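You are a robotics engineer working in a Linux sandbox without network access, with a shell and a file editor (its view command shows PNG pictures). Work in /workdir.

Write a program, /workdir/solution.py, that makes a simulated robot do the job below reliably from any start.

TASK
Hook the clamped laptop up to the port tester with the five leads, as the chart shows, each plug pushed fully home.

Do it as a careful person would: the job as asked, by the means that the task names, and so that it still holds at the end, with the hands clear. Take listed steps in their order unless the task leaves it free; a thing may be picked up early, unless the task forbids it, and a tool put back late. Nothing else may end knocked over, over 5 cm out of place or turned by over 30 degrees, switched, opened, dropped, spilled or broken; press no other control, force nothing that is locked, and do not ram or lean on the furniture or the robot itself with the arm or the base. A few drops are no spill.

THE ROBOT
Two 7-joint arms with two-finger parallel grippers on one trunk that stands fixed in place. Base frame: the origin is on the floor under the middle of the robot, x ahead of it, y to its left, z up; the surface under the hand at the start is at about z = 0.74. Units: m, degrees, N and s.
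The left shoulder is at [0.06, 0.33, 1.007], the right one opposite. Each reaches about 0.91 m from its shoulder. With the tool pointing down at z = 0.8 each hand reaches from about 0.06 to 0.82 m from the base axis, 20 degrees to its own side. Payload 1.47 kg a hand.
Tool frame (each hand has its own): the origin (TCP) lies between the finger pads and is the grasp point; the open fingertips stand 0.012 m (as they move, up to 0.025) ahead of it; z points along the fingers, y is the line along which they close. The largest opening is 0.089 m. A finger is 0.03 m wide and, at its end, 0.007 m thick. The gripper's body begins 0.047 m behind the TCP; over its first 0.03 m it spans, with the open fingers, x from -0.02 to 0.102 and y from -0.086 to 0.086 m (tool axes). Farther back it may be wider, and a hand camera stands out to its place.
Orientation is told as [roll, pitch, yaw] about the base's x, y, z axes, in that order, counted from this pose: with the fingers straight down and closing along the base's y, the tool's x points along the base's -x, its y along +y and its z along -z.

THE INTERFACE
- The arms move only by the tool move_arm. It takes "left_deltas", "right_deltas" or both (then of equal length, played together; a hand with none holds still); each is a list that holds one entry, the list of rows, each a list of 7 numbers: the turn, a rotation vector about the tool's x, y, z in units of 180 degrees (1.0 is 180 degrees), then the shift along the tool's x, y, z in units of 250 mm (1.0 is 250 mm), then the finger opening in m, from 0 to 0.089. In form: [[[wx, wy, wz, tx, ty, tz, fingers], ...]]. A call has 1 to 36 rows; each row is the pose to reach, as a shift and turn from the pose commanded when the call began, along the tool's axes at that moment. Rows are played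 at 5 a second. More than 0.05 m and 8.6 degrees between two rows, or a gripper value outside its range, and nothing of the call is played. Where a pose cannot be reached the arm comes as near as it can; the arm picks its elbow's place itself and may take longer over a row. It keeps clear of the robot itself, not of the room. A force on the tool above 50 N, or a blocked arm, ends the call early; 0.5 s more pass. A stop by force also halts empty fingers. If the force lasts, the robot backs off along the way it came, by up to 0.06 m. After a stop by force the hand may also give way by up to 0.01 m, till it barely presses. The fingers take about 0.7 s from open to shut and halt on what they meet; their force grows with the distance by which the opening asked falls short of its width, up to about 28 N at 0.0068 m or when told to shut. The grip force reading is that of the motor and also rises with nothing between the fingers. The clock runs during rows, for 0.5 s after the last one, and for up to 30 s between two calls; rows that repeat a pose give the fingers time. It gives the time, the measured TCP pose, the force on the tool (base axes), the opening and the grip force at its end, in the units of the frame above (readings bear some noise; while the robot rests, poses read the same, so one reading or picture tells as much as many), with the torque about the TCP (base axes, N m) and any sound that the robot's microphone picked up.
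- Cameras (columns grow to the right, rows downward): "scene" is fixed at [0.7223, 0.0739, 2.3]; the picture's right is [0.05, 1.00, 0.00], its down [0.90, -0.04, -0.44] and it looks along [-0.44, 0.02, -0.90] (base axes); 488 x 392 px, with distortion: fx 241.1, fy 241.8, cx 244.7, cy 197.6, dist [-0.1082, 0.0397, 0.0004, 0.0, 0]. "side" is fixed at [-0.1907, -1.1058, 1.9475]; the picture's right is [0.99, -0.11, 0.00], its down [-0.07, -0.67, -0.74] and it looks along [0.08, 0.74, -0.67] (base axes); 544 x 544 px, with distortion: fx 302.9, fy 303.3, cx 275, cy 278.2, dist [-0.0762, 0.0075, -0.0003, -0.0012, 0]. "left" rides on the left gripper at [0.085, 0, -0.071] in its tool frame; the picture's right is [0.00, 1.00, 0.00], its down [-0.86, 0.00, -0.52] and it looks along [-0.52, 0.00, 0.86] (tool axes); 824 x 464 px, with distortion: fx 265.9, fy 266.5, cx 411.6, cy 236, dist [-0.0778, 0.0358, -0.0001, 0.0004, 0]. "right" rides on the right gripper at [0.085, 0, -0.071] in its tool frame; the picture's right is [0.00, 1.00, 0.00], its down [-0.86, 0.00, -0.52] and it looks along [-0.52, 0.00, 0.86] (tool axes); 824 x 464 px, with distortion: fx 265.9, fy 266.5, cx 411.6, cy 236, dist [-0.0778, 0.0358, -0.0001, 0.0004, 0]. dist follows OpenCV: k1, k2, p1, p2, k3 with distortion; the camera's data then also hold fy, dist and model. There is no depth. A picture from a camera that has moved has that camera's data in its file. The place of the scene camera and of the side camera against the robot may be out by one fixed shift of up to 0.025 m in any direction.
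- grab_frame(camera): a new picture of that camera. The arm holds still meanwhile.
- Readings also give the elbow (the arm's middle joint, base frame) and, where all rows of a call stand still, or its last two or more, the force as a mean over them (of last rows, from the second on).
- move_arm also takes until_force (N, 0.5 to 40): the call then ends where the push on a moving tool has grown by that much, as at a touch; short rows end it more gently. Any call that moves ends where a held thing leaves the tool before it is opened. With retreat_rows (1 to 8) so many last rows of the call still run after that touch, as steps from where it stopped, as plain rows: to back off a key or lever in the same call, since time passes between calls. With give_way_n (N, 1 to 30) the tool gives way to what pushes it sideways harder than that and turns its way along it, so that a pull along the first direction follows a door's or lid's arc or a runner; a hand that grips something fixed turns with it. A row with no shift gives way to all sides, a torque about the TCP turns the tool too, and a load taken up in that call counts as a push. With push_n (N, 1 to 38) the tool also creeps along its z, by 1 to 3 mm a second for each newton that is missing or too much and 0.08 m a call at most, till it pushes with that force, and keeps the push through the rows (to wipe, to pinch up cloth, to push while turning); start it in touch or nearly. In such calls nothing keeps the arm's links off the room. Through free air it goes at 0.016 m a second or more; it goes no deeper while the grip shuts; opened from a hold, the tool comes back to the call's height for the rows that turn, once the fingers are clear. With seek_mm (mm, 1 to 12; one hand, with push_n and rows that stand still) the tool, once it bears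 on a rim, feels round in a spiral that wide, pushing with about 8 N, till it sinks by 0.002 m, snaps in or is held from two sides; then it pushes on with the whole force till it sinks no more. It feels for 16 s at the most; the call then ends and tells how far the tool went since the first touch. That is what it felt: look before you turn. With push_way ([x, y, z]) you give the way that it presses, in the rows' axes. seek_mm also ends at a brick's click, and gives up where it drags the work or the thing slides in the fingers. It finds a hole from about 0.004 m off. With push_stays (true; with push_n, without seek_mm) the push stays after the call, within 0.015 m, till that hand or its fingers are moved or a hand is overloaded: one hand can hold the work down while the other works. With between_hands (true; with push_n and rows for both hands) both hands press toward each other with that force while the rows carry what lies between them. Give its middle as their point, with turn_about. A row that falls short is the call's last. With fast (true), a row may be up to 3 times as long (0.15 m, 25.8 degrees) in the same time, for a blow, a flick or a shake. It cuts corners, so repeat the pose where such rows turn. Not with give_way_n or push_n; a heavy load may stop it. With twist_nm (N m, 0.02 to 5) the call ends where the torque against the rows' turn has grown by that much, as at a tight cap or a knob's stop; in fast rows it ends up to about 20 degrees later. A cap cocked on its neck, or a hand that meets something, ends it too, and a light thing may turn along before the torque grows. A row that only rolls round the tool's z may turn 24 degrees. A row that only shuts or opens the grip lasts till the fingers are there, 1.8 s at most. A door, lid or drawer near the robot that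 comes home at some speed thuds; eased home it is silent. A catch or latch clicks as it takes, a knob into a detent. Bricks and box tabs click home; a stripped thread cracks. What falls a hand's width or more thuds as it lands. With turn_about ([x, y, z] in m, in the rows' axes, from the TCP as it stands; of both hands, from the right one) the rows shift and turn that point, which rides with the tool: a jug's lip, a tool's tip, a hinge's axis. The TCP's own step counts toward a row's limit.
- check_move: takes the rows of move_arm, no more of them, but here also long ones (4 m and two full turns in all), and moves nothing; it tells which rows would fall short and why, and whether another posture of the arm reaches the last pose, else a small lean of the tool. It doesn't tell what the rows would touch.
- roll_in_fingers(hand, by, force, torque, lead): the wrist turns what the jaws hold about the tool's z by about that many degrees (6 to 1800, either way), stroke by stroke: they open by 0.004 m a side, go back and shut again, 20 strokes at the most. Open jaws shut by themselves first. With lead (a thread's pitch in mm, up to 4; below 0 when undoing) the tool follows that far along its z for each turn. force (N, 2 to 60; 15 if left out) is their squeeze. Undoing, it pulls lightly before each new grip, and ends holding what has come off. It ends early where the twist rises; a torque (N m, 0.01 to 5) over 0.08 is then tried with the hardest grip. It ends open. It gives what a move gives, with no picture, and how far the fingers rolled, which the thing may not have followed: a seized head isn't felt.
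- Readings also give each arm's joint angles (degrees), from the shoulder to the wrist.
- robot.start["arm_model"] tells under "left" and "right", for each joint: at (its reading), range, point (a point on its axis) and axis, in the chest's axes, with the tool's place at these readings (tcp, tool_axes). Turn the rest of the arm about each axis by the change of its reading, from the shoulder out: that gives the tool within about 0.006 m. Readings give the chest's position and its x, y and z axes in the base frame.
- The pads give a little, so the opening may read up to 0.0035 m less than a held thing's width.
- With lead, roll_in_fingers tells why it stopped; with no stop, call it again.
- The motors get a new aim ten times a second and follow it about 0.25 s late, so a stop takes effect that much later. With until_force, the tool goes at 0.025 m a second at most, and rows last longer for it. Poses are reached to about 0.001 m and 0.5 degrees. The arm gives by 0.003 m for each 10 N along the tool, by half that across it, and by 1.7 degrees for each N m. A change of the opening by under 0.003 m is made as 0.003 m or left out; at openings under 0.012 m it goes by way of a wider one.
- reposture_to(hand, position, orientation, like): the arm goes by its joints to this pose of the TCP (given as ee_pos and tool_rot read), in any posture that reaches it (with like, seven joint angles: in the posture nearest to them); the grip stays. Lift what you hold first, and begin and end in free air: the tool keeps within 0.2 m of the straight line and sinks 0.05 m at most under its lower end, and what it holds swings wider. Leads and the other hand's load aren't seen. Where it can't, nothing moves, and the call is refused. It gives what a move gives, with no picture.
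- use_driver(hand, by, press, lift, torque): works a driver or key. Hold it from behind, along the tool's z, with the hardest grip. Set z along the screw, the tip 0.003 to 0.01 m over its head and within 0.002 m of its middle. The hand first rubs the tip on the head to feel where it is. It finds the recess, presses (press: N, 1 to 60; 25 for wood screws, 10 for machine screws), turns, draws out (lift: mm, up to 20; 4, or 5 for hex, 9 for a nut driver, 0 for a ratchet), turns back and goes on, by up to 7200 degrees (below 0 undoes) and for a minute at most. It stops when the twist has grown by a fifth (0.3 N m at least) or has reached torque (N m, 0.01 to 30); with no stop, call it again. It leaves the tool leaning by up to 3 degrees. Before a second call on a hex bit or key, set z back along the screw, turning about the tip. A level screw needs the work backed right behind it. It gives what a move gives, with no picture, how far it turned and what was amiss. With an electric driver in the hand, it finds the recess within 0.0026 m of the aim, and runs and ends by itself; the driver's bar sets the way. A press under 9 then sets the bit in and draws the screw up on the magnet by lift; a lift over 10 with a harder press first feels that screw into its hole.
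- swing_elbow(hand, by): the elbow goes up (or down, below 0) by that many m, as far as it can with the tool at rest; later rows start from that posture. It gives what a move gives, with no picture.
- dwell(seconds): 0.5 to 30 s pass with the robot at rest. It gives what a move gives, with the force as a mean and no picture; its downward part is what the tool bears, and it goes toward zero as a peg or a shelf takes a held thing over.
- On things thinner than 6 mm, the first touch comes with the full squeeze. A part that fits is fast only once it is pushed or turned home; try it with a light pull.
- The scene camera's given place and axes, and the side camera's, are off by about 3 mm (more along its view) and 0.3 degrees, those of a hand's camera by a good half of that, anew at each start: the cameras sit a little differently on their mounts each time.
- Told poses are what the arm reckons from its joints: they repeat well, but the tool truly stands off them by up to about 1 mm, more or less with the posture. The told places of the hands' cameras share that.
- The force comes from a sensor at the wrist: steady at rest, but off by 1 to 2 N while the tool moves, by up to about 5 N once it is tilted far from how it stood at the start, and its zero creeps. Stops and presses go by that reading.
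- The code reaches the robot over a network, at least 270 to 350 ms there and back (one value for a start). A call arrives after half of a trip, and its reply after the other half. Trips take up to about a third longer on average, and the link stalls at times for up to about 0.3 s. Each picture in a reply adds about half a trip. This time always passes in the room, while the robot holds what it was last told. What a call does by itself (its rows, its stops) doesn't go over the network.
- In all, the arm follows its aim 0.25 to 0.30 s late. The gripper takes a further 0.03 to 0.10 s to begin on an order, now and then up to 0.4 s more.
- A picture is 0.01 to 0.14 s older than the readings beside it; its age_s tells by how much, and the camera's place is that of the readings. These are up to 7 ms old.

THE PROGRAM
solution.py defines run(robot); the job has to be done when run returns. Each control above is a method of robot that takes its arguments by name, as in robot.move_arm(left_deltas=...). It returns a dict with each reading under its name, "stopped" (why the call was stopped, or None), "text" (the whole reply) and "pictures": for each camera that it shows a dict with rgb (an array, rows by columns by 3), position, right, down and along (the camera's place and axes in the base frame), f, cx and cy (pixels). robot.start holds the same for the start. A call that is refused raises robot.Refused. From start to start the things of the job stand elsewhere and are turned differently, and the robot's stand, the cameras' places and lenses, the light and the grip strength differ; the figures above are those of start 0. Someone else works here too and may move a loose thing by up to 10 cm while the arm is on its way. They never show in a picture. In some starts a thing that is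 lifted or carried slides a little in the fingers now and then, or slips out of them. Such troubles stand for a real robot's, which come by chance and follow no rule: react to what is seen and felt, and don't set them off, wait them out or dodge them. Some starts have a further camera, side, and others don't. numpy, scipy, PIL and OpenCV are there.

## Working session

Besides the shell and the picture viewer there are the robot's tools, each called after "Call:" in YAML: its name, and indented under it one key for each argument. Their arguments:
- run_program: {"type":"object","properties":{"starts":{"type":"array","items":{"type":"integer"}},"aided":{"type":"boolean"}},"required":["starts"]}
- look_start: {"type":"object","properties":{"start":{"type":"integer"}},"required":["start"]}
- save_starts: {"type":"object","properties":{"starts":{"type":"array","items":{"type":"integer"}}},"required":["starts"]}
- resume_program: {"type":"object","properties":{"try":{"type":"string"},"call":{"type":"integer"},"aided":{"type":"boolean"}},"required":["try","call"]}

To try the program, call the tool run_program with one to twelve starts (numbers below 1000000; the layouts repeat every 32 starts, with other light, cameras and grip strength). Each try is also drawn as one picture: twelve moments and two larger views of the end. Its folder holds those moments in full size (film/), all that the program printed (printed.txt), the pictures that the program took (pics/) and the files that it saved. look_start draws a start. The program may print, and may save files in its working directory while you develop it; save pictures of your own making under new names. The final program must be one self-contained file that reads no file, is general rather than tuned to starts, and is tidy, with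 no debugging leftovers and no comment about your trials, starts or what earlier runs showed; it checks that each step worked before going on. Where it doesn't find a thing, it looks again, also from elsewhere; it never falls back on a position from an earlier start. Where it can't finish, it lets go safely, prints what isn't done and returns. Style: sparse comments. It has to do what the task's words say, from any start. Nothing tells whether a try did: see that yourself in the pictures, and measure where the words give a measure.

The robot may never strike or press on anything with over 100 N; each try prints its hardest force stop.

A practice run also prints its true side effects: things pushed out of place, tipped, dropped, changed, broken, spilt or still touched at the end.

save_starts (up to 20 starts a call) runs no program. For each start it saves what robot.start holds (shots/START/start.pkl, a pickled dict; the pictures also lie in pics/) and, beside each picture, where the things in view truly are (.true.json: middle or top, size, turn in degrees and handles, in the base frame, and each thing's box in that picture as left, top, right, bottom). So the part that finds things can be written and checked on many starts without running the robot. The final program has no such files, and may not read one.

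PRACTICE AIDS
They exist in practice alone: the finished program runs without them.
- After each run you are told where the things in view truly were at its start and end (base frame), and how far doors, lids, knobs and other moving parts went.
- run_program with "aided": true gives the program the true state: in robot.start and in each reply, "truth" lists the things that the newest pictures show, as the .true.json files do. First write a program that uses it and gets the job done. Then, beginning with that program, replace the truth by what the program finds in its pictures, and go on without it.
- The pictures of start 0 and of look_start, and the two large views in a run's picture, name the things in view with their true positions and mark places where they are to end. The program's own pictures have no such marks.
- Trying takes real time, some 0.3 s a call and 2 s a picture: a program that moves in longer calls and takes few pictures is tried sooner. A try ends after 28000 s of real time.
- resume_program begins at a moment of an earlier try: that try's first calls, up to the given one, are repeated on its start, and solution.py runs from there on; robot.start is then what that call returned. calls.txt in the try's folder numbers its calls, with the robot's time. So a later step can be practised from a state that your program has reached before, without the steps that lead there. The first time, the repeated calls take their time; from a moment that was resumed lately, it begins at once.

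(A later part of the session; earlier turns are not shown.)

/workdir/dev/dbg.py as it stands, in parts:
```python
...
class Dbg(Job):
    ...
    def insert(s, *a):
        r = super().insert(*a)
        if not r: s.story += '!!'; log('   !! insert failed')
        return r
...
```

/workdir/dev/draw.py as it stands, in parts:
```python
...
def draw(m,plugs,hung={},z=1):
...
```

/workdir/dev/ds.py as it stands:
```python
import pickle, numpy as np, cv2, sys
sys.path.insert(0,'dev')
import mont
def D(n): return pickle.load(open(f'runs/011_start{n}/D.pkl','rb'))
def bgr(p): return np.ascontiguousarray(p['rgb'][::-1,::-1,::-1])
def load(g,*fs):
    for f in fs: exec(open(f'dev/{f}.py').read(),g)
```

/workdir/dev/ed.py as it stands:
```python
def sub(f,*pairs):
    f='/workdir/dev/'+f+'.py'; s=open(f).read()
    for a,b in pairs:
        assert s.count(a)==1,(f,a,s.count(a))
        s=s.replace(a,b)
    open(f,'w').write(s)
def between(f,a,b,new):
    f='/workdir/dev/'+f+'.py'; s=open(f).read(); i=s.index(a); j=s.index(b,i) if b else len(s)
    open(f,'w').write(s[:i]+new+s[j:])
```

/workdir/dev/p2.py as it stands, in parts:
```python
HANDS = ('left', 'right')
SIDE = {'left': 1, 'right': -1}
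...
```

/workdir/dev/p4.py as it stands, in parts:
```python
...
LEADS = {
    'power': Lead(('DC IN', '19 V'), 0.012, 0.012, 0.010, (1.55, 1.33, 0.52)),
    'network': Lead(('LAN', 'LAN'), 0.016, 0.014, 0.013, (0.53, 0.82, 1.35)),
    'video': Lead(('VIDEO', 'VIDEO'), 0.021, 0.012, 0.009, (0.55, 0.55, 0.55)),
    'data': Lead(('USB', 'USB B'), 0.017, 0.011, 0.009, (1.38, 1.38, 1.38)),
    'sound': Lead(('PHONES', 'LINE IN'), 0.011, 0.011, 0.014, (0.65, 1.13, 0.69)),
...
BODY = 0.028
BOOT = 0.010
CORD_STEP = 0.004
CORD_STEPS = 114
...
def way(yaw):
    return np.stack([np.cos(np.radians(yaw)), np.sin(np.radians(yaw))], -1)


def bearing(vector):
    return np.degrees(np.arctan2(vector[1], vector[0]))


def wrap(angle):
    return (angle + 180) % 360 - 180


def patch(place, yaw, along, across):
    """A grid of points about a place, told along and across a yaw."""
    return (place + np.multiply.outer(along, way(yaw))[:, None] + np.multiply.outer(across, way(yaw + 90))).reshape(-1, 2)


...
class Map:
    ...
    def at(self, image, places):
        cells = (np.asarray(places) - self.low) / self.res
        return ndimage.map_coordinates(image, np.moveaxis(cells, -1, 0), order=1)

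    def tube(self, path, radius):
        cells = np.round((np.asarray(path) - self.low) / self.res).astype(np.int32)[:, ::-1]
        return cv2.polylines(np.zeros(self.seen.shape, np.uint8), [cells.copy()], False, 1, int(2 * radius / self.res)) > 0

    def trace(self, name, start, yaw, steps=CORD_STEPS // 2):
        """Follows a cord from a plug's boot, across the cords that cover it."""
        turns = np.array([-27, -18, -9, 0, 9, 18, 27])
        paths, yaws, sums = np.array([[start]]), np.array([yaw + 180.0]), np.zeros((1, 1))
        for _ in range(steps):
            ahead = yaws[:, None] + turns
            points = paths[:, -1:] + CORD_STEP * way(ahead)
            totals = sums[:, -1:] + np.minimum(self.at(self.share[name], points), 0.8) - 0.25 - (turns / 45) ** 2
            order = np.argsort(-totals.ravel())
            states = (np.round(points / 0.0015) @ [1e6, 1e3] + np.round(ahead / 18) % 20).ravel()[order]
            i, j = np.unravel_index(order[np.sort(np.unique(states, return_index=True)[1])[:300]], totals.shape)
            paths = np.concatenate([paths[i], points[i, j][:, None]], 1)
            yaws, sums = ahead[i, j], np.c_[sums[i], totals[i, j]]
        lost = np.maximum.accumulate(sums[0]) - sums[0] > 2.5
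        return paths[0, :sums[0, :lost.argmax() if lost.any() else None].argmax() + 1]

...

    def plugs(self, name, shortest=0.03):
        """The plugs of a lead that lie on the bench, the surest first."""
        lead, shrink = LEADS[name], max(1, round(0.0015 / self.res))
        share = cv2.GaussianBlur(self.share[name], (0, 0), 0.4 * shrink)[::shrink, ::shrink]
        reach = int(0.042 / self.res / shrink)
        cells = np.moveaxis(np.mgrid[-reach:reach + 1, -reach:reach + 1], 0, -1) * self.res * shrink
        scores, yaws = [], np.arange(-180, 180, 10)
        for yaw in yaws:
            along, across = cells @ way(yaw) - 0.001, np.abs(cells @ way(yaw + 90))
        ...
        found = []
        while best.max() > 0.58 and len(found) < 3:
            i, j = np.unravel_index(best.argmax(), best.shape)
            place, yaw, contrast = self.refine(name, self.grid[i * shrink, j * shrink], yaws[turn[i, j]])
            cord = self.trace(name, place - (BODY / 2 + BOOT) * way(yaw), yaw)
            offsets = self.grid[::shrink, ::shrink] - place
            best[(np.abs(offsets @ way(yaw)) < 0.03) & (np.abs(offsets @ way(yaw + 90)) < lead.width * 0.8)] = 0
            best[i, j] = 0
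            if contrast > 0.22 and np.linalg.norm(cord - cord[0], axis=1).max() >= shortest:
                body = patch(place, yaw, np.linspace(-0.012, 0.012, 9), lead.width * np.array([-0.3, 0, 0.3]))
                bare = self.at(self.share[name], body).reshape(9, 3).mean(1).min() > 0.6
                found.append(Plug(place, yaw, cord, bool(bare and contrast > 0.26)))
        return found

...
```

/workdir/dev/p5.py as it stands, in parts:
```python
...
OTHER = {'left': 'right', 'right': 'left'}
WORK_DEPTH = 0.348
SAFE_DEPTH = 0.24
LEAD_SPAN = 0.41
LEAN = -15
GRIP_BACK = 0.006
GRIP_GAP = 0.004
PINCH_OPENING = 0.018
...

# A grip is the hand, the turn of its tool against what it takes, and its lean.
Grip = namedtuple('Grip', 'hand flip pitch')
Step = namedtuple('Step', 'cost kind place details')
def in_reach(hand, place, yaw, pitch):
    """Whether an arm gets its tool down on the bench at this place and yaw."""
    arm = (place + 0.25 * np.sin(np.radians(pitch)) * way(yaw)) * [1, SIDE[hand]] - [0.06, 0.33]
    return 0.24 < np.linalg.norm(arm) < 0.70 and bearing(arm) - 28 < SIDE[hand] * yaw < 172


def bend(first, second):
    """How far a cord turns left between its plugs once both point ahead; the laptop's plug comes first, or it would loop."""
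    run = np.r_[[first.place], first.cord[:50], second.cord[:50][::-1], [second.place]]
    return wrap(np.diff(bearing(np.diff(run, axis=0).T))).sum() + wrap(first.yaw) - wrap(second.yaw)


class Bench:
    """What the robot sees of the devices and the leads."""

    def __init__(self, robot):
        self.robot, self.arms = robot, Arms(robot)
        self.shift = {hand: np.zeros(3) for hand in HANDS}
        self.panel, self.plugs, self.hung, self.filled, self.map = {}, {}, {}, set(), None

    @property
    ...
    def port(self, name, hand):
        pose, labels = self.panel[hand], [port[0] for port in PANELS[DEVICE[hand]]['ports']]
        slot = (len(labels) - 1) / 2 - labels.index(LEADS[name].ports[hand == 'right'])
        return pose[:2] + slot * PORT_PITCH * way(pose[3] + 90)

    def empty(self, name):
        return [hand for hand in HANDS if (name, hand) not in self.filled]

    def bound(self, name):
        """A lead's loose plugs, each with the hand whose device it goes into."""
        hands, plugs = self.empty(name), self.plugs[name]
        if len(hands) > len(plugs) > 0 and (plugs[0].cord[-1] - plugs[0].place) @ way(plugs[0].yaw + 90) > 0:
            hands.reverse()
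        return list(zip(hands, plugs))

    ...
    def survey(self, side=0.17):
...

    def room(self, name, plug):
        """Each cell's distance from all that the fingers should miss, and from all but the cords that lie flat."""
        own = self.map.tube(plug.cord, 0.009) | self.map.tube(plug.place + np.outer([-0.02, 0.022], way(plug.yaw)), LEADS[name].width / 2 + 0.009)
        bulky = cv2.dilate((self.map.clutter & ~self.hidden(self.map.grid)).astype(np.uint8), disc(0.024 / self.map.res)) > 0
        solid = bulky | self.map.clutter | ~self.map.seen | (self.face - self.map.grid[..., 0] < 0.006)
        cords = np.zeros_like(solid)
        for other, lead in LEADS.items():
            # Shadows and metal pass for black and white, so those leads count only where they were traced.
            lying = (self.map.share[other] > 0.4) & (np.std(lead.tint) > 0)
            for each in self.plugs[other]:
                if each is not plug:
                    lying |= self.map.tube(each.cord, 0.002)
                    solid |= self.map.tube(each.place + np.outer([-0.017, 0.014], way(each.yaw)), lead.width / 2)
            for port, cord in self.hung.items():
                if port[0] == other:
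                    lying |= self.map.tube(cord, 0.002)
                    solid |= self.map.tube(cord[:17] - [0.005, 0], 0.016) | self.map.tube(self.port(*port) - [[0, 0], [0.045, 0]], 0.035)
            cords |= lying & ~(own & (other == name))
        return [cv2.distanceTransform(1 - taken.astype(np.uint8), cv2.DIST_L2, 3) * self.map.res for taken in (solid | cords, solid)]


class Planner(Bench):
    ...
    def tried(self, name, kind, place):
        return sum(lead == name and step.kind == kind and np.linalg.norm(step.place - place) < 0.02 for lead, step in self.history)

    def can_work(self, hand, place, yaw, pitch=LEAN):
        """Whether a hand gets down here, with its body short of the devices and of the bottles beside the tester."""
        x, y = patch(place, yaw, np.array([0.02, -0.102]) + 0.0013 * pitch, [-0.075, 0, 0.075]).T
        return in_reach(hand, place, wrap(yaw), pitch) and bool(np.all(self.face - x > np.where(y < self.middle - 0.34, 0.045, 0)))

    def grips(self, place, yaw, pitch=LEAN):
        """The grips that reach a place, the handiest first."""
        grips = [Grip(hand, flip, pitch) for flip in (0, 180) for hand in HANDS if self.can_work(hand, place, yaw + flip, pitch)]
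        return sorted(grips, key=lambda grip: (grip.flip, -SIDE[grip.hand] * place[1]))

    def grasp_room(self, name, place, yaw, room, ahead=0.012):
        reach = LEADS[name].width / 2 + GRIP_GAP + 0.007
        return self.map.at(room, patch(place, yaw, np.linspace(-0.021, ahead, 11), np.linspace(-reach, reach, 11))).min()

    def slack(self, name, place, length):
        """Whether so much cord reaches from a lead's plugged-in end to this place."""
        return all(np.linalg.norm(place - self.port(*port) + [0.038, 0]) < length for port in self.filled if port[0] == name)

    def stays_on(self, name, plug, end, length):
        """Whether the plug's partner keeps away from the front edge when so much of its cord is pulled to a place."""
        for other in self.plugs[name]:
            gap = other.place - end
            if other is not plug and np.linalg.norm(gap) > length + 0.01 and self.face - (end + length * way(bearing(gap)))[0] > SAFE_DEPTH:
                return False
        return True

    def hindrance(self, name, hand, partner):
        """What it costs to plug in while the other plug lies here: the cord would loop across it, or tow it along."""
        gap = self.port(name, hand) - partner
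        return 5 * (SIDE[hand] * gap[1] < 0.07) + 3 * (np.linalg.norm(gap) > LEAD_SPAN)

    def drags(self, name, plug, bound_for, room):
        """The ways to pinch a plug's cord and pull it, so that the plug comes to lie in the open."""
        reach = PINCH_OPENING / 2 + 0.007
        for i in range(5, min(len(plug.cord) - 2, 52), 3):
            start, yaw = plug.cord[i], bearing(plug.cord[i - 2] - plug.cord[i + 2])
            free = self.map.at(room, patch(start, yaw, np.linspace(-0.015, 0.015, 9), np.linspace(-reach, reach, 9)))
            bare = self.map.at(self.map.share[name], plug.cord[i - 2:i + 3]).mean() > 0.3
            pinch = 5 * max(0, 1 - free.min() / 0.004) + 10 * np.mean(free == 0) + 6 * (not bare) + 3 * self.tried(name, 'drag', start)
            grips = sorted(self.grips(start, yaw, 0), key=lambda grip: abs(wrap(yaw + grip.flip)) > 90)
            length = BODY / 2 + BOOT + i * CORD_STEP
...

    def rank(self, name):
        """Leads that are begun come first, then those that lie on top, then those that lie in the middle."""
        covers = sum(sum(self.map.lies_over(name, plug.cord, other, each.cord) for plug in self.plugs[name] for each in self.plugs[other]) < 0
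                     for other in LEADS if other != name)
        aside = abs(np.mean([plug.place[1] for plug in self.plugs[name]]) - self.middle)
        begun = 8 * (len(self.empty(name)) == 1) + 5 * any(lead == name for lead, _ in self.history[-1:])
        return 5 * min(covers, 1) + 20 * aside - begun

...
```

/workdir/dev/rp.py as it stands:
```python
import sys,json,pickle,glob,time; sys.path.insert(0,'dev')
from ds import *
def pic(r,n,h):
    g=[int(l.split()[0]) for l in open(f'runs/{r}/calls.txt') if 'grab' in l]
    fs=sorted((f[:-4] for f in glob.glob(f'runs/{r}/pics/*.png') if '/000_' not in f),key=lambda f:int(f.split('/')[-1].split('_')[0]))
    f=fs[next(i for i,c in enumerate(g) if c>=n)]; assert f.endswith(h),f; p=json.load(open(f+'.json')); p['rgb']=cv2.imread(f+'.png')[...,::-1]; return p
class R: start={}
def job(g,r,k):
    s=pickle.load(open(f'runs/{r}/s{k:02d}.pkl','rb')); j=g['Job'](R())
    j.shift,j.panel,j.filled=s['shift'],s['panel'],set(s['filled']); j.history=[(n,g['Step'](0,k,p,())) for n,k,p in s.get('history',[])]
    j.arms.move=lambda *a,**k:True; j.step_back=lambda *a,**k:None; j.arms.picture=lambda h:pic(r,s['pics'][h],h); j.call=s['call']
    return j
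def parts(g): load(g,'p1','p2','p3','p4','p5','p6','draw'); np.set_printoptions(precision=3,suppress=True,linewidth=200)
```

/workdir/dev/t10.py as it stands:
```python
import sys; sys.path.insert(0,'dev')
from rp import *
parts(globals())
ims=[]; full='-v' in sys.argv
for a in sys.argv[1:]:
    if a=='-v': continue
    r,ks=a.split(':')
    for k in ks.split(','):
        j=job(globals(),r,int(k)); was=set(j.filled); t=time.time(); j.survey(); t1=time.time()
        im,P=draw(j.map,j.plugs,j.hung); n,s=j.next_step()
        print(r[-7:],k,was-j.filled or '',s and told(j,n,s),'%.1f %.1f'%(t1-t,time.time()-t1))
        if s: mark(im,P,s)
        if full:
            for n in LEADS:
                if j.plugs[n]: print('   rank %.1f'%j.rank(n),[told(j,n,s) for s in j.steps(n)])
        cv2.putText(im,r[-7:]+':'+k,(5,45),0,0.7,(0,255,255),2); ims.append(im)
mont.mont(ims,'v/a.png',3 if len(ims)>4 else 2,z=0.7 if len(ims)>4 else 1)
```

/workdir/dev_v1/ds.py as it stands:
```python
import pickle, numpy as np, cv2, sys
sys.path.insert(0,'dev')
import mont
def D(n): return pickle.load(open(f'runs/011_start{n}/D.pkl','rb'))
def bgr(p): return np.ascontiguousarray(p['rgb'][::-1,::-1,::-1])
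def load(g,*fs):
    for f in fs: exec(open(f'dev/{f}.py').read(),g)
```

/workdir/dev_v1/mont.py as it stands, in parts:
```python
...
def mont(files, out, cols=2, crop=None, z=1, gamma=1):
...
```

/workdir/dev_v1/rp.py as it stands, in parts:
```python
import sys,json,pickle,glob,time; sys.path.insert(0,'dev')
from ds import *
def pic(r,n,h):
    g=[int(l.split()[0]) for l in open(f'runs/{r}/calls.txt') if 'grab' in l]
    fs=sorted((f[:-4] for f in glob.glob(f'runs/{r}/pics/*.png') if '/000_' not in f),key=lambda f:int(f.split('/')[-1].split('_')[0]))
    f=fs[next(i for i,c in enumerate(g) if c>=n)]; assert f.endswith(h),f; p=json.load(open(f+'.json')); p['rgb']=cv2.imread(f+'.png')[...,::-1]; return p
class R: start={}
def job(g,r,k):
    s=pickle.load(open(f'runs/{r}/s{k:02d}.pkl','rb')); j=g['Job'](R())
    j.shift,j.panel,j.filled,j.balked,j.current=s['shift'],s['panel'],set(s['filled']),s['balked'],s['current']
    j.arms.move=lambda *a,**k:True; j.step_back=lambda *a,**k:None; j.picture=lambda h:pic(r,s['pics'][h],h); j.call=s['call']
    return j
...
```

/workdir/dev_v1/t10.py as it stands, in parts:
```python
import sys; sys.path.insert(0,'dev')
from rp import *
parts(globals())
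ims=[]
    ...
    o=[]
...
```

Call:
resume_program:
  try: "028_start4"
  call: 518

```text
start 4: the program ran to its end; ended at 1176 s after 26 calls; force stops 0; side effects: none; picture: runs/030_start4/film.png
truly, at the start (base frame, m): power lead middle [0.298, -0.005, 0.741]; power plug middle [0.433, 0.02, 0.746], turned -92.0 degrees; power plug middle [0.431, -0.038, 0.746], turned -92.0 degrees; network lead middle [0.439, -0.336, 0.744]; network plug middle [0.577, -0.317, 0.747], turned -92.0 degrees; network plug middle [0.572, -0.374, 0.747], turned -92.0 degrees; video lead middle [0.383, 0.006, 0.745]; video plug middle [0.518, -0.008, 0.746], turned -112.0 degrees; video plug middle [0.497, -0.062, 0.746], turned -112.0 degrees; data lead middle [0.479, 0.096, 0.743]; data plug middle [0.6, 0.159, 0.745], turned -75.0 degrees; data plug middle [0.615, 0.103, 0.745], turned -75.0 degrees; sound lead middle [0.421, -0.259, 0.744]; sound plug middle [0.52, -0.162, 0.745], turned -54.0 degrees; sound plug middle [0.554, -0.21, 0.745], turned -58.0 degrees; swab tube middle [0.625, -0.437, 0.784], turned -90.0 degrees
truly, at the end (base frame, m): power lead middle [0.52, 0.031, 0.76]; power plug middle [0.621, 0.193, 0.782], turned -90.0 degrees; power plug middle [0.621, -0.134, 0.782], turned -90.0 degrees; network lead middle [0.463, -0.088, 0.752]; network plug middle [0.623, -0.167, 0.782], turned -90.0 degrees; network plug middle [0.369, 0.022, 0.747], turned 64.0 degrees; video lead middle [0.519, -0.032, 0.759]; video plug middle [0.62, 0.126, 0.782], turned -90.0 degrees; video plug middle [0.621, -0.199, 0.782], turned -90.0 degrees; data lead middle [0.53, -0.085, 0.764]; data plug middle [0.62, 0.093, 0.782], turned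 -90.0 degrees; data plug middle [0.621, -0.266, 0.782], turned -90.0 degrees; sound lead middle [0.529, -0.116, 0.761]; sound plug middle [0.623, 0.061, 0.782], turned -90.0 degrees; sound plug middle [0.623, -0.298, 0.782], turned -91.0 degrees; hookup chart middle [0.861, -0.243, 0.873], turned -89.0 degrees
[ 0.402 -0.052] 0.6642598577134038
[array([ 0.403, -0.05 ]), np.float64(1.4642598577134038)] 0.6619286
gripped None [([0.4236, -0.0497, 0.7691], [-0.2, 0.2, 1.5], 0.014, [0.3, 0.7, -0.9]), ([0.3782, -0.5203, 1.0995], [0.0, -0.3, -20.2], 0.0887, [-0.6, 0.1, -0.1])] []
True
A None [([0.4344, -0.0318, 0.8846], [-44.6, -0.3, 0.0], 0.014, [0.5, 0.2, -1.3]), ([0.3783, -0.5202, 1.0993], [0.0, -0.3, -20.2], 0.0887, [-0.6, 0.1, 0.0])] []
True
B0 None [([0.4348, -0.0315, 0.8843], [-44.6, -0.3, 0.1], 0.014, [0.5, 0.4, -1.3]), ([0.3741, -0.1154, 0.9414], [46.2, -10.3, -10.8], 0.0295, [-1.1, -0.3, -0.1])] []
True
B1 None [([0.4349, -0.0315, 0.8844], [-44.6, -0.3, 0.1], 0.014, [0.6, 0.1, -1.3]), ([0.3942, -0.0616, 0.8866], [45.8, -10.5, -10.7], 0.0295, [-0.9, 0.0, -0.1])] []
shut None [([0.4351, -0.0306, 0.8852], [-44.6, -0.2, 0.0], 0.014, [0.0, 2.0, 1.1]), ([0.3945, -0.0617, 0.8855], [45.6, -10.4, -10.8], 0.016, [-0.7, -1.6, 0.0])] []
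open None [([0.4348, -0.0306, 0.8842], [-44.6, -0.2, 0.0], 0.0259, [0.6, 0.2, -0.9]), ([0.3944, -0.0614, 0.8859], [45.8, -10.5, -10.7], 0.016, [-0.9, 0.3, -0.1])] []
off None [([0.4345, 0.0261, 0.941], [-44.6, -0.2, 0.0], 0.0259, [0.6, 0.0, -1.2]), ([0.3945, -0.0614, 0.8858], [45.8, -10.5, -10.7], 0.016, [-1.0, 0.1, -0.1])] []
up None [([0.3789, 0.5208, 1.098], [-0.3, 0.0, 20.3], 0.0259, [0.3, 0.2, -1.1]), ([0.3953, -0.0453, 0.8926], [0.1, -15.2, 0.2], 0.016, [-0.8, 0.2, -0.6])] []
True snap
```

```bash
cd /workdir && cat dev/ed.py && mkdir -p bak && cp dev/p?.py dev/dbg.py bak/ && cat > /tmp/e1.py <<'E'
import sys; sys.path.insert(0,'dev')
from ed import *
sub('p4',
("return np.degrees(np.arctan2(vector[1], vector[0]))","return np.degrees(np.arctan2(vector[..., 1], vector[..., 0]))"),
('''    """A grid of points about a place, told along and across a yaw."""
    return (place + np.multiply.outer(along, way(yaw))[:, None] + np.multiply.outer(across, way(yaw + 90))).reshape(-1, 2)''',
'''    """A grid of points about each place, told along and across its yaw."""
    steps = np.stack(np.meshgrid(along, across, indexing='ij'), -1).reshape(-1, 2)
    return place[..., None, :] + steps @ np.stack([way(yaw), way(yaw + 90)], -2)'''),
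('''def wrap(angle):''','''def length(vector):
    return np.linalg.norm(vector, axis=-1)


def wrap(angle):'''),
('''"""Follows a cord from a plug's boot, across the cords that cover it."""''','''"""Follows a cord from a plug's boot, across the cords that cover it, as far as the bench's front edge."""'''),
('''        lost = np.maximum.accumulate(sums[0]) - sums[0] > 2.5
''','''        lost = (np.maximum.accumulate(sums[0]) - sums[0] > 2.5) | np.r_[False, paths[0, 1:, 0] < self.low[0]]
'''),
('''    def plugs(self, name, shortest=0.03):''','''    def plugs(self, name):'''),
('''np.linalg.norm(cord - cord[0], axis=1).max() >= shortest:''','''(length(cord - cord[0]).max() > 0.03 or cord[-1, 0] < self.low[0] + 0.008):'''),
)
sub('p5',
("LEAD_SPAN = 0.41\n","LEAD_SPAN = 0.41\nTOW_SPAN = 0.22\n"),
("GRIP_BACK = 0.006\n",""),
('''# A grip is the hand, the turn of its tool against what it takes, and its lean.
Grip = namedtuple('Grip', 'hand flip pitch')''','''# A grip is the hand, the turn of its tool against the plug, its lean, and how far behind the plug's middle it takes hold.
Grip = namedtuple('Grip', 'hand flip pitch back', defaults=(0, LEAN, 0.006))'''),
("    return 0.24 < np.linalg.norm(arm) < 0.70 and bearing(arm) - 28 < SIDE[hand] * yaw < 172",
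 "    return (0.24 < length(arm)) & (length(arm) < 0.70) & (bearing(arm) - 28 < SIDE[hand] * yaw) & (SIDE[hand] * yaw < 172)"),
("bearing(np.diff(run, axis=0).T)","bearing(np.diff(run, axis=0))"),
('''class Bench:''','''def towed(plug, along, start, ends):
    """Where a plug comes to lie when its cord, pinched so far from it, is pulled to each of the ends."""
    span, facing = max(length(plug.place - start), min(along, TOW_SPAN)), bearing(plug.place - ends)
    moves = length(plug.place - ends) > span + 0.01
    return np.where(moves[:, None], ends + span * way(facing), plug.place), np.where(moves, facing, plug.yaw), moves


class Bench:'''),
)
between('p5','    def room(self, name, plug):','        bulky =','''    def room(self, name, plugs, cords=()):
        """Each cell's distance from all but these plugs and cords that the fingers should miss, with and without the flat cords."""
        own = np.zeros_like(self.map.seen)
        for cord in [*cords, *(plug.cord for plug in plugs)]:
            own |= self.map.tube(cord, 0.009)
        for plug in plugs:
            own |= self.map.tube(plug.place + np.outer([-0.02, 0.022], way(plug.yaw)), LEADS[name].width / 2 + 0.009)
''')
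sub('p5',("                if each is not plug:\n                    lying","                if not any(each is plug for plug in plugs):\n                    lying"))
between('p5','    def can_work(self','    def rank(self','''    def can_work(self, hand, place, yaw, pitch=LEAN):
        """Whether a hand gets down here, with its body short of the devices and of the bottles beside the tester."""
        x, y = np.moveaxis(patch(place, yaw, np.array([0.02, -0.102]) + 0.0013 * pitch, [-0.075, 0, 0.075]), -1, 0)
        return in_reach(hand, place, wrap(yaw), pitch) & np.all(self.face - x > np.where(y < self.middle - 0.34, 0.045, 0), -1)

    def grips(self, place, yaw, pitch=LEAN):
        """The grips that reach a place, the handiest first."""
        grips = [Grip(hand, flip, pitch) for flip in (0, 180) for hand in HANDS if self.can_work(hand, place, yaw + flip, pitch)]
        return sorted(grips, key=lambda grip: (grip.flip, -SIDE[grip.hand] * place[1]))

    def grasp_room(self, name, place, yaw, room, ahead=0.012):
        reach = LEADS[name].width / 2 + GRIP_GAP + 0.007
        return self.map.at(room, patch(place, yaw, np.linspace(-0.021, ahead, 11), np.linspace(-reach, reach, 11))).min(-1)

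    def slack(self, name, place, span):
        """Whether so much cord reaches from a lead's plugged-in end to this place."""
        return np.all([length(place - self.port(*port) + [0.038, 0]) < span for port in self.filled if port[0] == name], 0)

    def pinned(self, name, plug):
        """Whether a plug's cord crosses one that is plugged in."""
        return any(distance.cdist(plug.cord[:40], cord).min() < 0.004 for port, cord in self.hung.items() if port[0] != name)

    def hindrance(self, name, hand, partner):
        """What it costs to plug in while the other plug lies here: the cord would loop across it, or tow it along."""
        gap = self.port(name, hand) - partner
        return 5 * (SIDE[hand] * gap[..., 1] < 0.07) + 3 * (length(gap) > LEAD_SPAN)

    def awkward(self, name, place, yaw, room, bound_for, beside=None):
        """How hard it is to take up a plug that lies here or a little short of here, with its partner beside it."""
        places = np.array([place, place + 0.02 * way(yaw)])
        lands = self.grasp_room(name, places, yaw, room).min(0)
        if beside:
            gaps = patch(*beside, np.arange(0.014, -0.1, -0.014), [0]) - place[..., None, :]
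            lands = np.clip(length(gaps).min(-1) - 0.024, 0, lands)
        takers = [self.can_work(hand, places, yaw + flip).all(0) for hand in (bound_for, OTHER[bound_for]) for flip in (0, 180)]
        buried = 3 + 10 * np.maximum(0, 0.21 - self.face + place[..., 0])
        return buried * np.maximum(0, 1 - lands / 0.01) + np.maximum(0, 1 - lands / 0.04) + 3 * ~np.any(takers, 0) + ~takers[0]

    def drags(self, name, plug, bound_for):
        """The best pull from each place where a lead's cord can be pinched, so that this plug comes to lie in the open."""
        partner = next((other for other in self.plugs[name] if other is not plug), None)
        hung = [cord for port, cord in self.hung.items() if port[0] == name]
        rest = ([partner.cord] if partner else hung + [np.zeros((0, 2))])[0]
        cord = np.r_[plug.cord, rest[::-1]]
        marks = np.r_[:len(plug.cord), CORD_STEPS - len(rest):CORD_STEPS]
        bodies = np.concatenate([patch(each.place, each.yaw, np.linspace(-0.018, 0.02, 6), [-0.007, 0.007]) for each in self.plugs[name]])
        room, reach = self.room(name, self.plugs[name], hung)[0], PINCH_OPENING / 2 + 0.007
        swings, pulls = (grid.ravel() for grid in np.meshgrid(np.arange(-60, 61, 12), np.arange(0.03, 0.4, 0.015)))
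        for i in range(5, len(cord) - (5 if partner else 28), 3):
            start, yaw = cord[i], bearing(cord[i - 2] - cord[min(i + 2, len(cord) - 1)])
            grips = sorted(self.grips(start, yaw, 0), key=lambda grip: abs(wrap(yaw + grip.flip)) > 90)
            if not (grips and 0.012 < length(cord[i - 2] - cord[i + 2]) < 0.02 and self.face - start[0] < WORK_DEPTH - 0.01):
                continue
            apart, along = np.abs(marks - marks[i]) * CORD_STEP, BODY / 2 + BOOT + marks[i] * CORD_STEP
            fingers = patch(start, yaw, np.linspace(-0.015, 0.015, 9), np.linspace(-reach, reach, 9))
            free = np.clip(distance.cdist(fingers, np.r_[bodies, cord[apart > 0.06]]).min(1) - 0.003, 0, self.map.at(room, fingers))
            bare = self.map.at(self.map.share[name], cord[i - 2:i + 3]).mean() > 0.3
            pinch = 5 * max(0, 1 - free.min() / 0.004) + 10 * np.mean(free == 0) + 6 * (not bare) + 3 * self.tried(name, 'drag', start)
            ends = start + pulls[:, None] * way(bearing(start - plug.place) + swings)
            *lie, moves = towed(plug, along, start, ends)
            turns = wrap(lie[1] - bearing(plug.place - start))
            deepest = SAFE_DEPTH + 0.04 * (self.face - ends[:, 0] < 0.3)
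            fits = moves & (0.24 < ends[:, 0]) & (ends[:, 0] < self.face - 0.06) & (self.face - lie[0][:, 0] < deepest)
            fits &= self.slack(name, ends, LEAD_SPAN - marks[i] * CORD_STEP)
            track = np.linspace(start, ends, 30, axis=1)
            gaps = np.minimum(self.map.at(room, track), length(track[:, :, None] - np.r_[bodies, cord[apart > 0.2]]).min(-1) - 0.002)
            sweeps = np.any((gaps < 0.008) & (self.face - track[..., 0] < WORK_DEPTH - 0.012), 1)
            costs, beside = pinch + 4 * sweeps + 0.01 * np.abs(swings) + 2 * pulls + 4 * max(0, along - TOW_SPAN), None
            if partner:
                *beside, follows = towed(partner, BODY + 2 * BOOT + CORD_STEPS * CORD_STEP - along, start, ends)
                fits &= ~follows | (self.face - beside[0][:, 0] < deepest)
                before = self.awkward(name, partner.place, partner.yaw, room, OTHER[bound_for])
                costs += np.maximum(0, self.awkward(name, *beside, room, OTHER[bound_for]) - before) / 2
                costs += 30 * np.maximum(0, self.face - ends[:, 0] - 0.27) * (self.face - beside[0][:, 0] > 0.22)
            costs += self.awkward(name, *lie, room, bound_for, beside)
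            for grip in grips:
                options = np.where(fits & self.can_work(grip.hand, ends, yaw + grip.flip + turns, 0), costs, np.inf)
                k = options.argmin()
                if options[k] < np.inf:
                    yield Step(options[k] + 0.5 * (abs(wrap(yaw + grip.flip)) > 90), 'drag', start,
                               (grip.hand, (start, yaw + grip.flip), (ends[k], yaw + grip.flip + turns[k])))

    def best_spot(self, name, plug, grip, bound_for, room):
        """The cost, place and yaw of an open spot in the middle for a held plug to be taken up from again."""
        grids = np.meshgrid(SIDE[bound_for] * np.array([60, 35, 15, -15]), np.arange(0.12, 0.285, 0.01), np.arange(-0.2, 0.2, 0.01))
        yaws, depths, sides = (grid.ravel() for grid in grids)
        places = np.c_[self.face - depths, self.middle + sides]
        takes = self.can_work(bound_for, places, yaws) & self.can_work(bound_for, places, yaws + 40 * SIDE[bound_for])
        costs = (3 * np.maximum(0, 1 - self.grasp_room(name, places, yaws, room, 0.027) / 0.015) + 5 * ~takes +
                 4 * np.abs(sides) + 4 * np.abs(depths - 0.23) + 0.01 * np.abs(SIDE[bound_for] * yaws - 35))
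        for other in self.plugs[name]:
            if other is not plug:
                costs += 20 * np.maximum(0, length(places - other.place) - 0.34)
                costs += self.hindrance(name, OTHER[bound_for], places - [0, 0.015 * SIDE[bound_for]])
        costs[~(self.can_work(grip.hand, places, yaws + grip.flip, grip.pitch) & self.slack(name, places, LEAD_SPAN - 0.05))] = np.inf
        k = costs.argmin()
        return (costs[k], places[k], yaws[k]) if costs[k] < 9 else (9, plug.place, plug.yaw)

    def spare_spot(self, name, plug, grip, bound_for):
        return self.best_spot(name, plug, grip, bound_for, self.room(name, [plug])[0])[1:]

    def steps(self, name):
        """All that could be done next about a lead."""
        pairs = self.bound(name)
        rooms = {hand: self.room(name, [plug]) for hand, plug in pairs}
        clear = {hand: [plug.shows and self.grasp_room(name, plug.place, plug.yaw, room) > 0.0015 for room in rooms[hand]] for hand, plug in pairs}
        ready = {hand: clear[hand][0] and bool(self.grips(plug.place, plug.yaw)) for hand, plug in pairs}
        stray = max(pairs, key=lambda pair: SIDE[pair[0]] * (self.middle - pair[1].place[1]), default=[None])[0]
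        for hand, plug in pairs:
            under, waits = self.pinned(name, plug), len(self.empty(name)) == 2 and not ready.get(OTHER[hand])
            tries = {kind: self.tried(name, kind, plug.place) for kind in ('plug_in', 'relay')}
            if clear[hand][0] and self.can_work(hand, plug.place, plug.yaw):
                cost = sum(self.hindrance(name, hand, other.place) for _, other in pairs if other is not plug)
                cost += length(self.port(name, hand) - plug.place) + 4 * waits + 0.5 * under
                yield Step(cost + 2 * tries['plug_in'], 'plug_in', plug.place, (plug, hand))
            grips = self.grips(plug.place, plug.yaw, LEAN if clear[hand][0] else 0)
            if clear[hand][1] and grips:
                cost, place, yaw = self.best_spot(name, plug, grips[0], hand, rooms[hand][0])
                idle = length(place - plug.place) < 0.025 and abs(wrap(yaw - plug.yaw)) < 25
                cost += 1.5 + 1.5 * waits + 3 * under + 1.5 * (not clear[hand][0]) + 3 * (ready[hand] and hand != stray) + 6 * idle
                yield Step(cost + 3 * tries['relay'], 'relay', plug.place, (plug, grips[0], (place, yaw)))
            drag = min(self.drags(name, plug, hand), key=lambda step: step.cost, default=None)
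            if drag:
                needless = ready[hand] and not (under and hand == stray)
                yield drag._replace(cost=drag.cost + 1 + needless * (3 if any(tries.values()) else 9))

''')
E
python /tmp/e1.py && python dev/t10.py -v 028_start4:13,14,22,29,35,40,41 028_start45:4 028_start37:4 | cut -c1-420
```

```text
def sub(f,*pairs):
    f='/workdir/dev/'+f+'.py'; s=open(f).read()
    for a,b in pairs:
        assert s.count(a)==1,(f,a,s.count(a))
        s=s.replace(a,b)
    open(f,'w').write(s)
def between(f,a,b,new):
    f='/workdir/dev/'+f+'.py'; s=open(f).read(); i=s.index(a); j=s.index(b,i) if b else len(s)
    open(f,'w').write(s[:i]+new+s[j:])
_start4 13  drag network c2.3 right (0.17 -0.18 -67)>(0.32 -0.04 -67) 0.9 1.7
   rank 6.2 ['drag network c2.3 right (0.17 -0.18 -67)>(0.32 -0.04 -67)', 'plug_in network c9.2 (0.08 -0.32 -62) right', "relay network c6.1 (0.08 -0.32 -62) ('right', 0, -15, 0.006) >(0.22 -0.01 -35)", 'drag network c10.4 right (0.10 -0.29 -62)>(0.20 -0.17 -53)']
_start4 14  drag network c3.3 left (0.20 -0.13 78)>(0.30 -0.03 78) 0.8 1.6
   rank 0.7 ['drag network c3.3 left (0.20 -0.13 78)>(0.30 -0.03 78)', 'plug_in network c9.3 (0.20 -0.28 -87) right', "relay network c6.0 (0.20 -0.28 -87) ('right', 0, -15, 0.006) >(0.23 0.00 -35)", 'drag network c10.1 right (0.21 -0.24 -87)>(0.21 -0.21 -87)']
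_start4 22  drag network c4.8 right (0.18 -0.04 10)>(0.33 -0.00 26) 0.8 1.8
   rank -0.5 ['drag network c4.8 right (0.18 -0.04 10)>(0.33 -0.00 26)', 'plug_in network c9.3 (0.28 -0.16 -110) right', "relay network c6.0 (0.28 -0.16 -110) ('right', 0, -15, 0.006) >(0.23 0.00 -35)", 'drag network c10.1 right (0.25 -0.09 52)>(0.24 -0.06 52)']
_start4 29  relay network c9.0 (0.22 -0.01 -132) ('right', 0, -15, 0.006) >(0.23 0.00 -35) 0.8 0.9
   rank -2.6 ['drag network c10.5 right (0.18 0.03 48)>(0.29 0.08 62)', 'plug_in network c9.7 (0.22 -0.01 -132) right', "relay network c9.0 (0.22 -0.01 -132) ('right', 0, -15, 0.006) >(0.23 0.00 -35)", 'drag network c16.1 left (0.18 0.03 48)>(0.20 0.24 86)']
_start4 35  drag network c1.2 left (0.22 0.08 -50)>(0.29 0.14 -50) 0.8 1.8
   rank -4.9 ["relay network c7.5 (0.16 -0.06 -117) ('right', 0, 0, 0.006) >(0.23 0.00 35)", 'drag network c2.9 left (0.17 0.20 36)>(0.32 0.28 58)', "relay network c4.5 (0.19 0.05 -41) ('left', 0, 0, 0.006) >(0.23 0.00 -35)", 'drag network c1.2 left (0.22 0.08 -50)>(0.29 0.14 -50)']
_start4 40  drag network c1.6 left (0.21 0.13 -50)>(0.27 0.20 -50) 0.9 1.4
   rank -3.1 ['drag network c1.6 left (0.21 0.13 -50)>(0.27 0.20 -50)', 'plug_in network c4.3 (0.24 0.11 -29) right', "relay network c6.0 (0.24 0.11 -29) ('left', 0, -15, 0.006) >(0.23 0.00 -35)", 'drag network c4.8 right (0.26 0.21 -62)>(0.28 0.34 -62)']
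_start4 41  plug_in network c0.4 (0.31 0.18 -0) right 0.8 0.3
   rank -1.4 ["relay network c4.5 (0.25 0.18 -54) ('right', 0, -15, 0.006) >(0.23 0.00 35)", 'drag network c11.6 right (0.28 0.22 -45)>(0.27 0.28 -73)', 'plug_in network c0.4 (0.31 0.18 -0) right', "relay network c1.5 (0.31 0.18 -0) ('left', 0, -15, 0.006) >(0.23 0.00 -35)", 'drag network c12.5 left (0.29 0.23 135)>(0.09 0.34 96)']
start45 4  plug_in power c0.2 (0.24 -0.02 20) right 1.4 0.4
   rank -5.0 ['plug_in power c0.4 (0.28 0.02 49) left', "relay power c4.6 (0.28 0.02 49) ('left', 0, -15, 0.006) >(0.23 0.03 35)", 'drag power c15.8 left (0.32 -0.02 40)>(0.25 -0.25 90)', 'plug_in power c0.2 (0.24 -0.02 20) right', "relay power c1.5 (0.24 -0.02 20) ('right', 0, -15, 0.006) >(0.23 0.00 -35)", 'drag power c11.9 right (0.28 -0.04 22)>(0.30 -0.06 32)']
   rank 5.5 ["relay network c1.9 (0.09 -0.24 7) ('right', 0, -15, 0.006) >(0.13 0.00 35)", 'drag network c10.2 right (0.19 -0.25 5)>(0.30 -0.26 5)', 'plug_in network c5.2 (0.08 -0.30 8) right', "relay network c4.7 (0.08 -0.30 8) ('right', 0, -15, 0.006) >(0.22 0.04 -35)", 'drag network c10.2 right (0.13 -0.31 3)>(0.16 -0.31 3)']
   rank 3.1 ['drag data c1.2 left (0.15 0.16 -0)>(0.27 0.13 -0)', 'drag data c1.9 left (0.14 0.12 -16)>(0.29 0.11 -16)']
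   rank 3.2 ['drag sound c1.5 right (0.14 -0.11 -22)>(0.29 -0.10 -14)', 'drag sound c1.3 right (0.13 -0.17 -15)>(0.25 -0.14 -15)']
start37 4  plug_in sound c0.1 (0.08 -0.18 -11) right 1.5 3.5
   rank 5.5 ["relay network c1.5 (0.08 -0.24 -5) ('right', 0, -15, 0.006) >(0.23 0.00 35)", 'drag network c10.4 right (0.13 -0.24 -10)>(0.25 -0.23 -10)', 'plug_in network c5.2 (0.09 -0.30 -4) right', "relay network c4.5 (0.09 -0.30 -4) ('right', 0, -15, 0.006) >(0.23 0.00 -35)", 'drag network c10.2 right (0.13 -0.30 -9)>(0.16 -0.30 -9)']
   rank 0.6 ["relay video c8.0 (0.12 -0.00 138) ('left', 180, 0, 0.006) >(0.23 0.00 -15)", 'drag video c6.0 right (0.28 -0.15 15)>(0.34 -0.20 15)', 'drag video c5.9 right (0.28 -0.15 15)>(0.31 -0.16 15)']
   rank 4.3 ['plug_in data c9.2 (0.12 0.25 -4) left', "relay data c6.0 (0.12 0.25 -4) ('left', 0, -15, 0.006) >(0.23 0.00 35)", 'drag data c10.3 left (0.29 0.27 -11)>(0.33 0.28 -11)', "relay data c3.0 (0.12 0.19 -13) ('left', 0, 0, 0.006) >(0.23 0.00 -35)", 'drag data c1.4 left (0.28 0.21 0)>(0.34 0.22 0)']
   rank 3.0 ['plug_in sound c0.3 (0.12 -0.12 -11) left', "relay sound c1.5 (0.12 -0.12 -11) ('right', 0, -15, 0.006) >(0.23 0.00 35)", 'drag sound c10.8 right (0.31 -0.18 -22)>(0.34 -0.19 -22)', 'plug_in sound c0.1 (0.08 -0.18 -11) right', "relay sound c4.5 (0.08 -0.18 -11) ('right', 0, -15, 0.006) >(0.23 0.00 -35)", 'drag sound c10.1 right (0.27 -0.18 11)>(0.30 -0.18 11)']
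```

View /workdir/v/a.png

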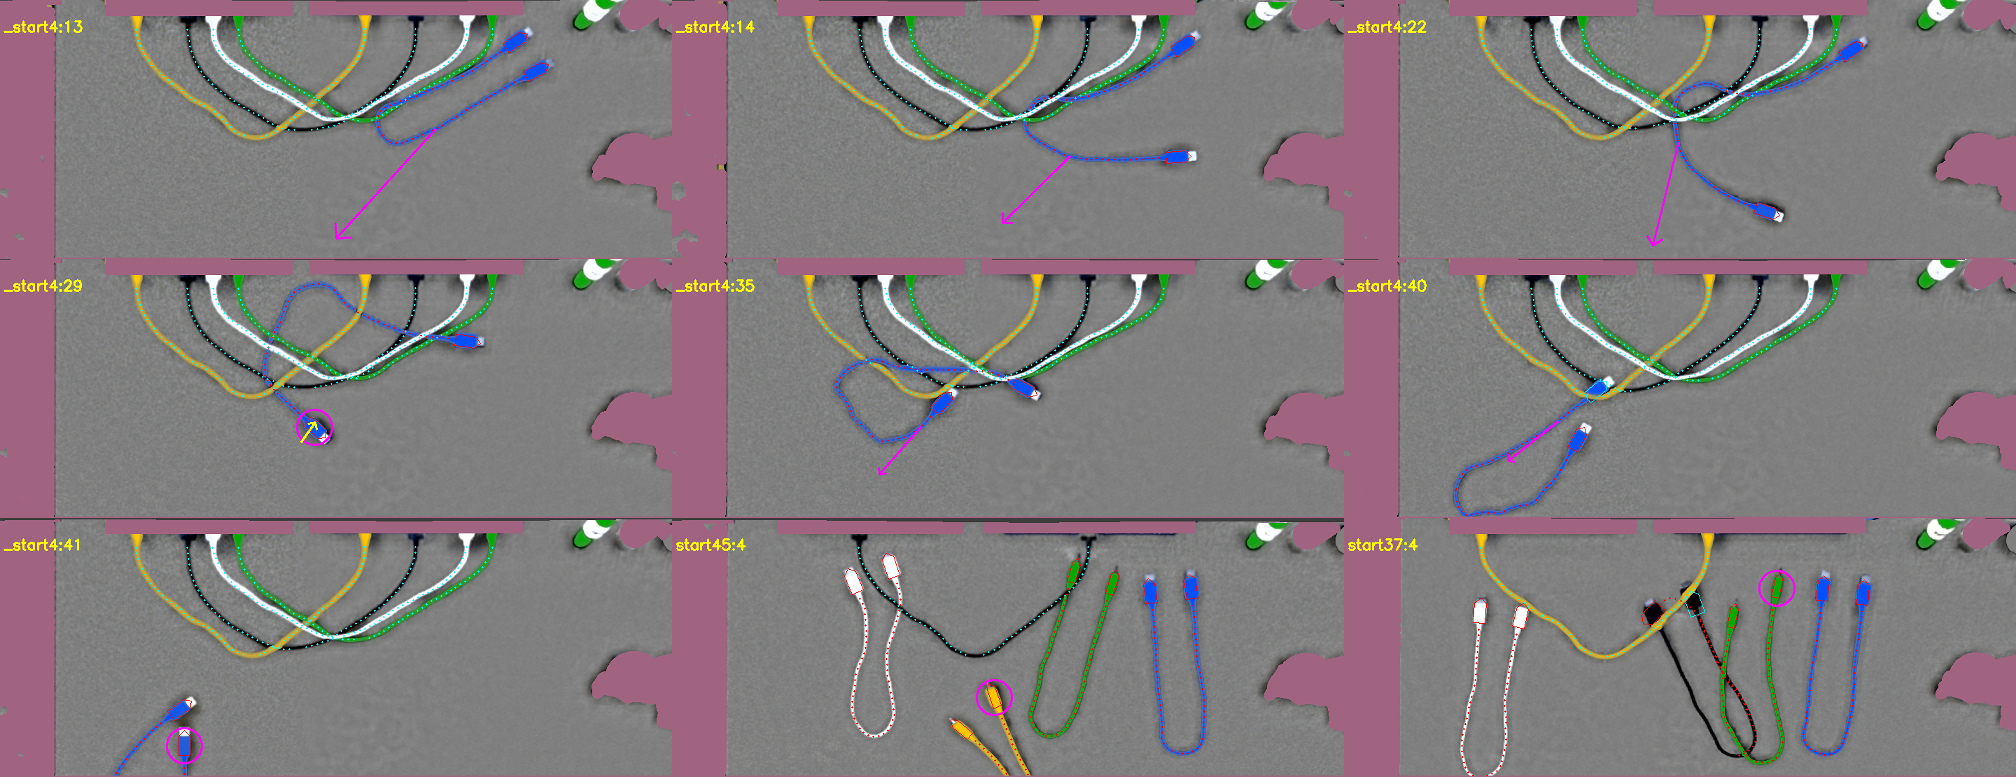

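```bash
cd /workdir && cat > dev/t21.py <<'E'
import sys; sys.path.insert(0,'dev')
from rp import *
parts(globals())
ims=[]
for a in sys.argv[1:]:
    r,k,name,d,y=a.split(':'); j=job(globals(),r,int(k)); j.survey(); m=j.map
    im,P=draw(m,j.plugs,j.hung,z=4); c=P(np.array([j.face-float(d),j.middle+float(y)]))
    raw=cv2.resize(np.ascontiguousarray(np.clip(np.exp(m.logs)*140,0,255).astype(np.uint8)[::-1,::-1,::-1]),None,fx=4,fy=4)
    sh=cv2.resize(np.ascontiguousarray(np.dstack([(m.share[name]*255).astype(np.uint8)]*3)[::-1,::-1]),None,fx=4,fy=4)
    for i in (raw,sh,im): ims.append(cv2.getRectSubPix(i,(480,480),(float(c[0]),float(c[1]))))
    print([(np.round([j.face-p.place[0],p.place[1]-j.middle],3),round(p.yaw),p.shows,len(p.cord)) for p in m.plugs(name)])
mont.mont(ims,'v/a.png',3)
E
python dev/t21.py 028_start37:4:video:0.12:-0.03;  grep -v "reposture\|search_\|mounting" runs/028_start37/log.txt | sed 's/ t=[0-9]* call [0-9]*//' | cut -c1-110 | tr '\n' '|' | cut -c1-3500
```

```text
[(array([ 0.116, -0.003]), 138, True, 58), (array([ 0.105, -0.062]), 19, False, 58)]
    fit_panel 0.95 |    fit_panel 0.37 |    fit_panel 0.42 |    fit_panel 0.84 |    fit_panel 0.49 |    fit_panel 0.45 |0 plug_in power c0.1 (0.06 0.17 -8) left|    fit_plug 0.65 |1 relay power c1.5 (0.06 0.11 -22) ('left', 0, -15) >(0.23 0.00 -35)|    fit_plug 0.65 |2 plug_in power c0.2 (0.22 -0.03 -87) right|    fit_plug 0.71 |   push 26 [-3.151  0.842  0.   ] snap|3 drag sound c1.7 right (0.14 -0.11 -6)>(0.18 -0.11 -9)|4 drag video c1.8 right (0.15 -0.08 21)>(0.27 -0.01 -18)|  !! survey 5 misses ['video']|5 relay video c3.0 (0.20 -0.01 0) ('right', 0, -15) >(0.23 0.00 35)|    fit_plug 0.77 |   lower rest 0.0100|   !! opening 0.0289|   !! opening 0.0289|   !! pick failed|  !! survey 6 misses ['video']|6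 drag video c4.1 right (0.24 -0.01 28)>(0.29 -0.02 10)|   lower rest 0.0041|7 plug_in video c4.3 (0.20 -0.01 1) right|    fit_plug 0.80 |   lower rest 0.0100|   !! opening 0.0289|   !! opening 0.0289|   !! pick failed|8 plug_in sound c0.1 (0.08 -0.18 -11) right|    fit_plug 0.73 |9 plug_in sound c0.2 (0.11 -0.11 39) left|    fit_plug 0.65 |10 drag data c1.3 left (0.30 0.21 -4)>(0.36 0.21 -7)|11 relay data c1.7 (0.18 0.19 -6) ('left', 0, -15) >(0.23 0.05 -35)|    fit_plug 0.99 |12 plug_in data c0.2 (0.16 0.25 15) left|    fit_plug 0.96 |13 plug_in data c0.3 (0.23 0.03 -82) right|    fit_plug 0.86 |14 drag video c1.1 left (0.30 -0.02 9)>(0.31 -0.05 72)|   lower rest 0.0037|15 plug_in video c6.3 (0.20 -0.01 -0) right|    fit_plug 0.79 |   lower rest 0.0100|   !! opening 0.0283|   !! opening 0.0283|   !! pick failed|16 drag network c1.3 right (0.20 -0.23 -8)>(0.32 -0.21 -8)|17 relay network c1.8 (0.20 -0.23 -12) ('right', 0, -15) >(0.23 0.04 35)|    fit_plug 0.83 |18 plug_in network c0.2 (0.14 -0.29 -43) right|    fit_plug 0.84 |19 plug_in network c0.3 (0.23 0.04 58) left|    fit_plug 0.85 |20 plug_in video c8.3 (0.20 -0.01 -1) right|    fit_plug 0.80 |   lower rest 0.0097|   !! opening 0.0289|   !! opening 0.0289|   !! pick failed|21 drag video c8.0 right (0.32 -0.03 9)>(0.33 -0.06 20)|22 plug_in video c0.2 (0.22 -0.04 3) right|    fit_plug 0.90 |23 drag video c1.2 left (0.20 -0.04 69)>(0.25 -0.15 69)|24 plug_in video c0.4 (0.24 -0.10 94) left|    fit_plug 0.91 |
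```

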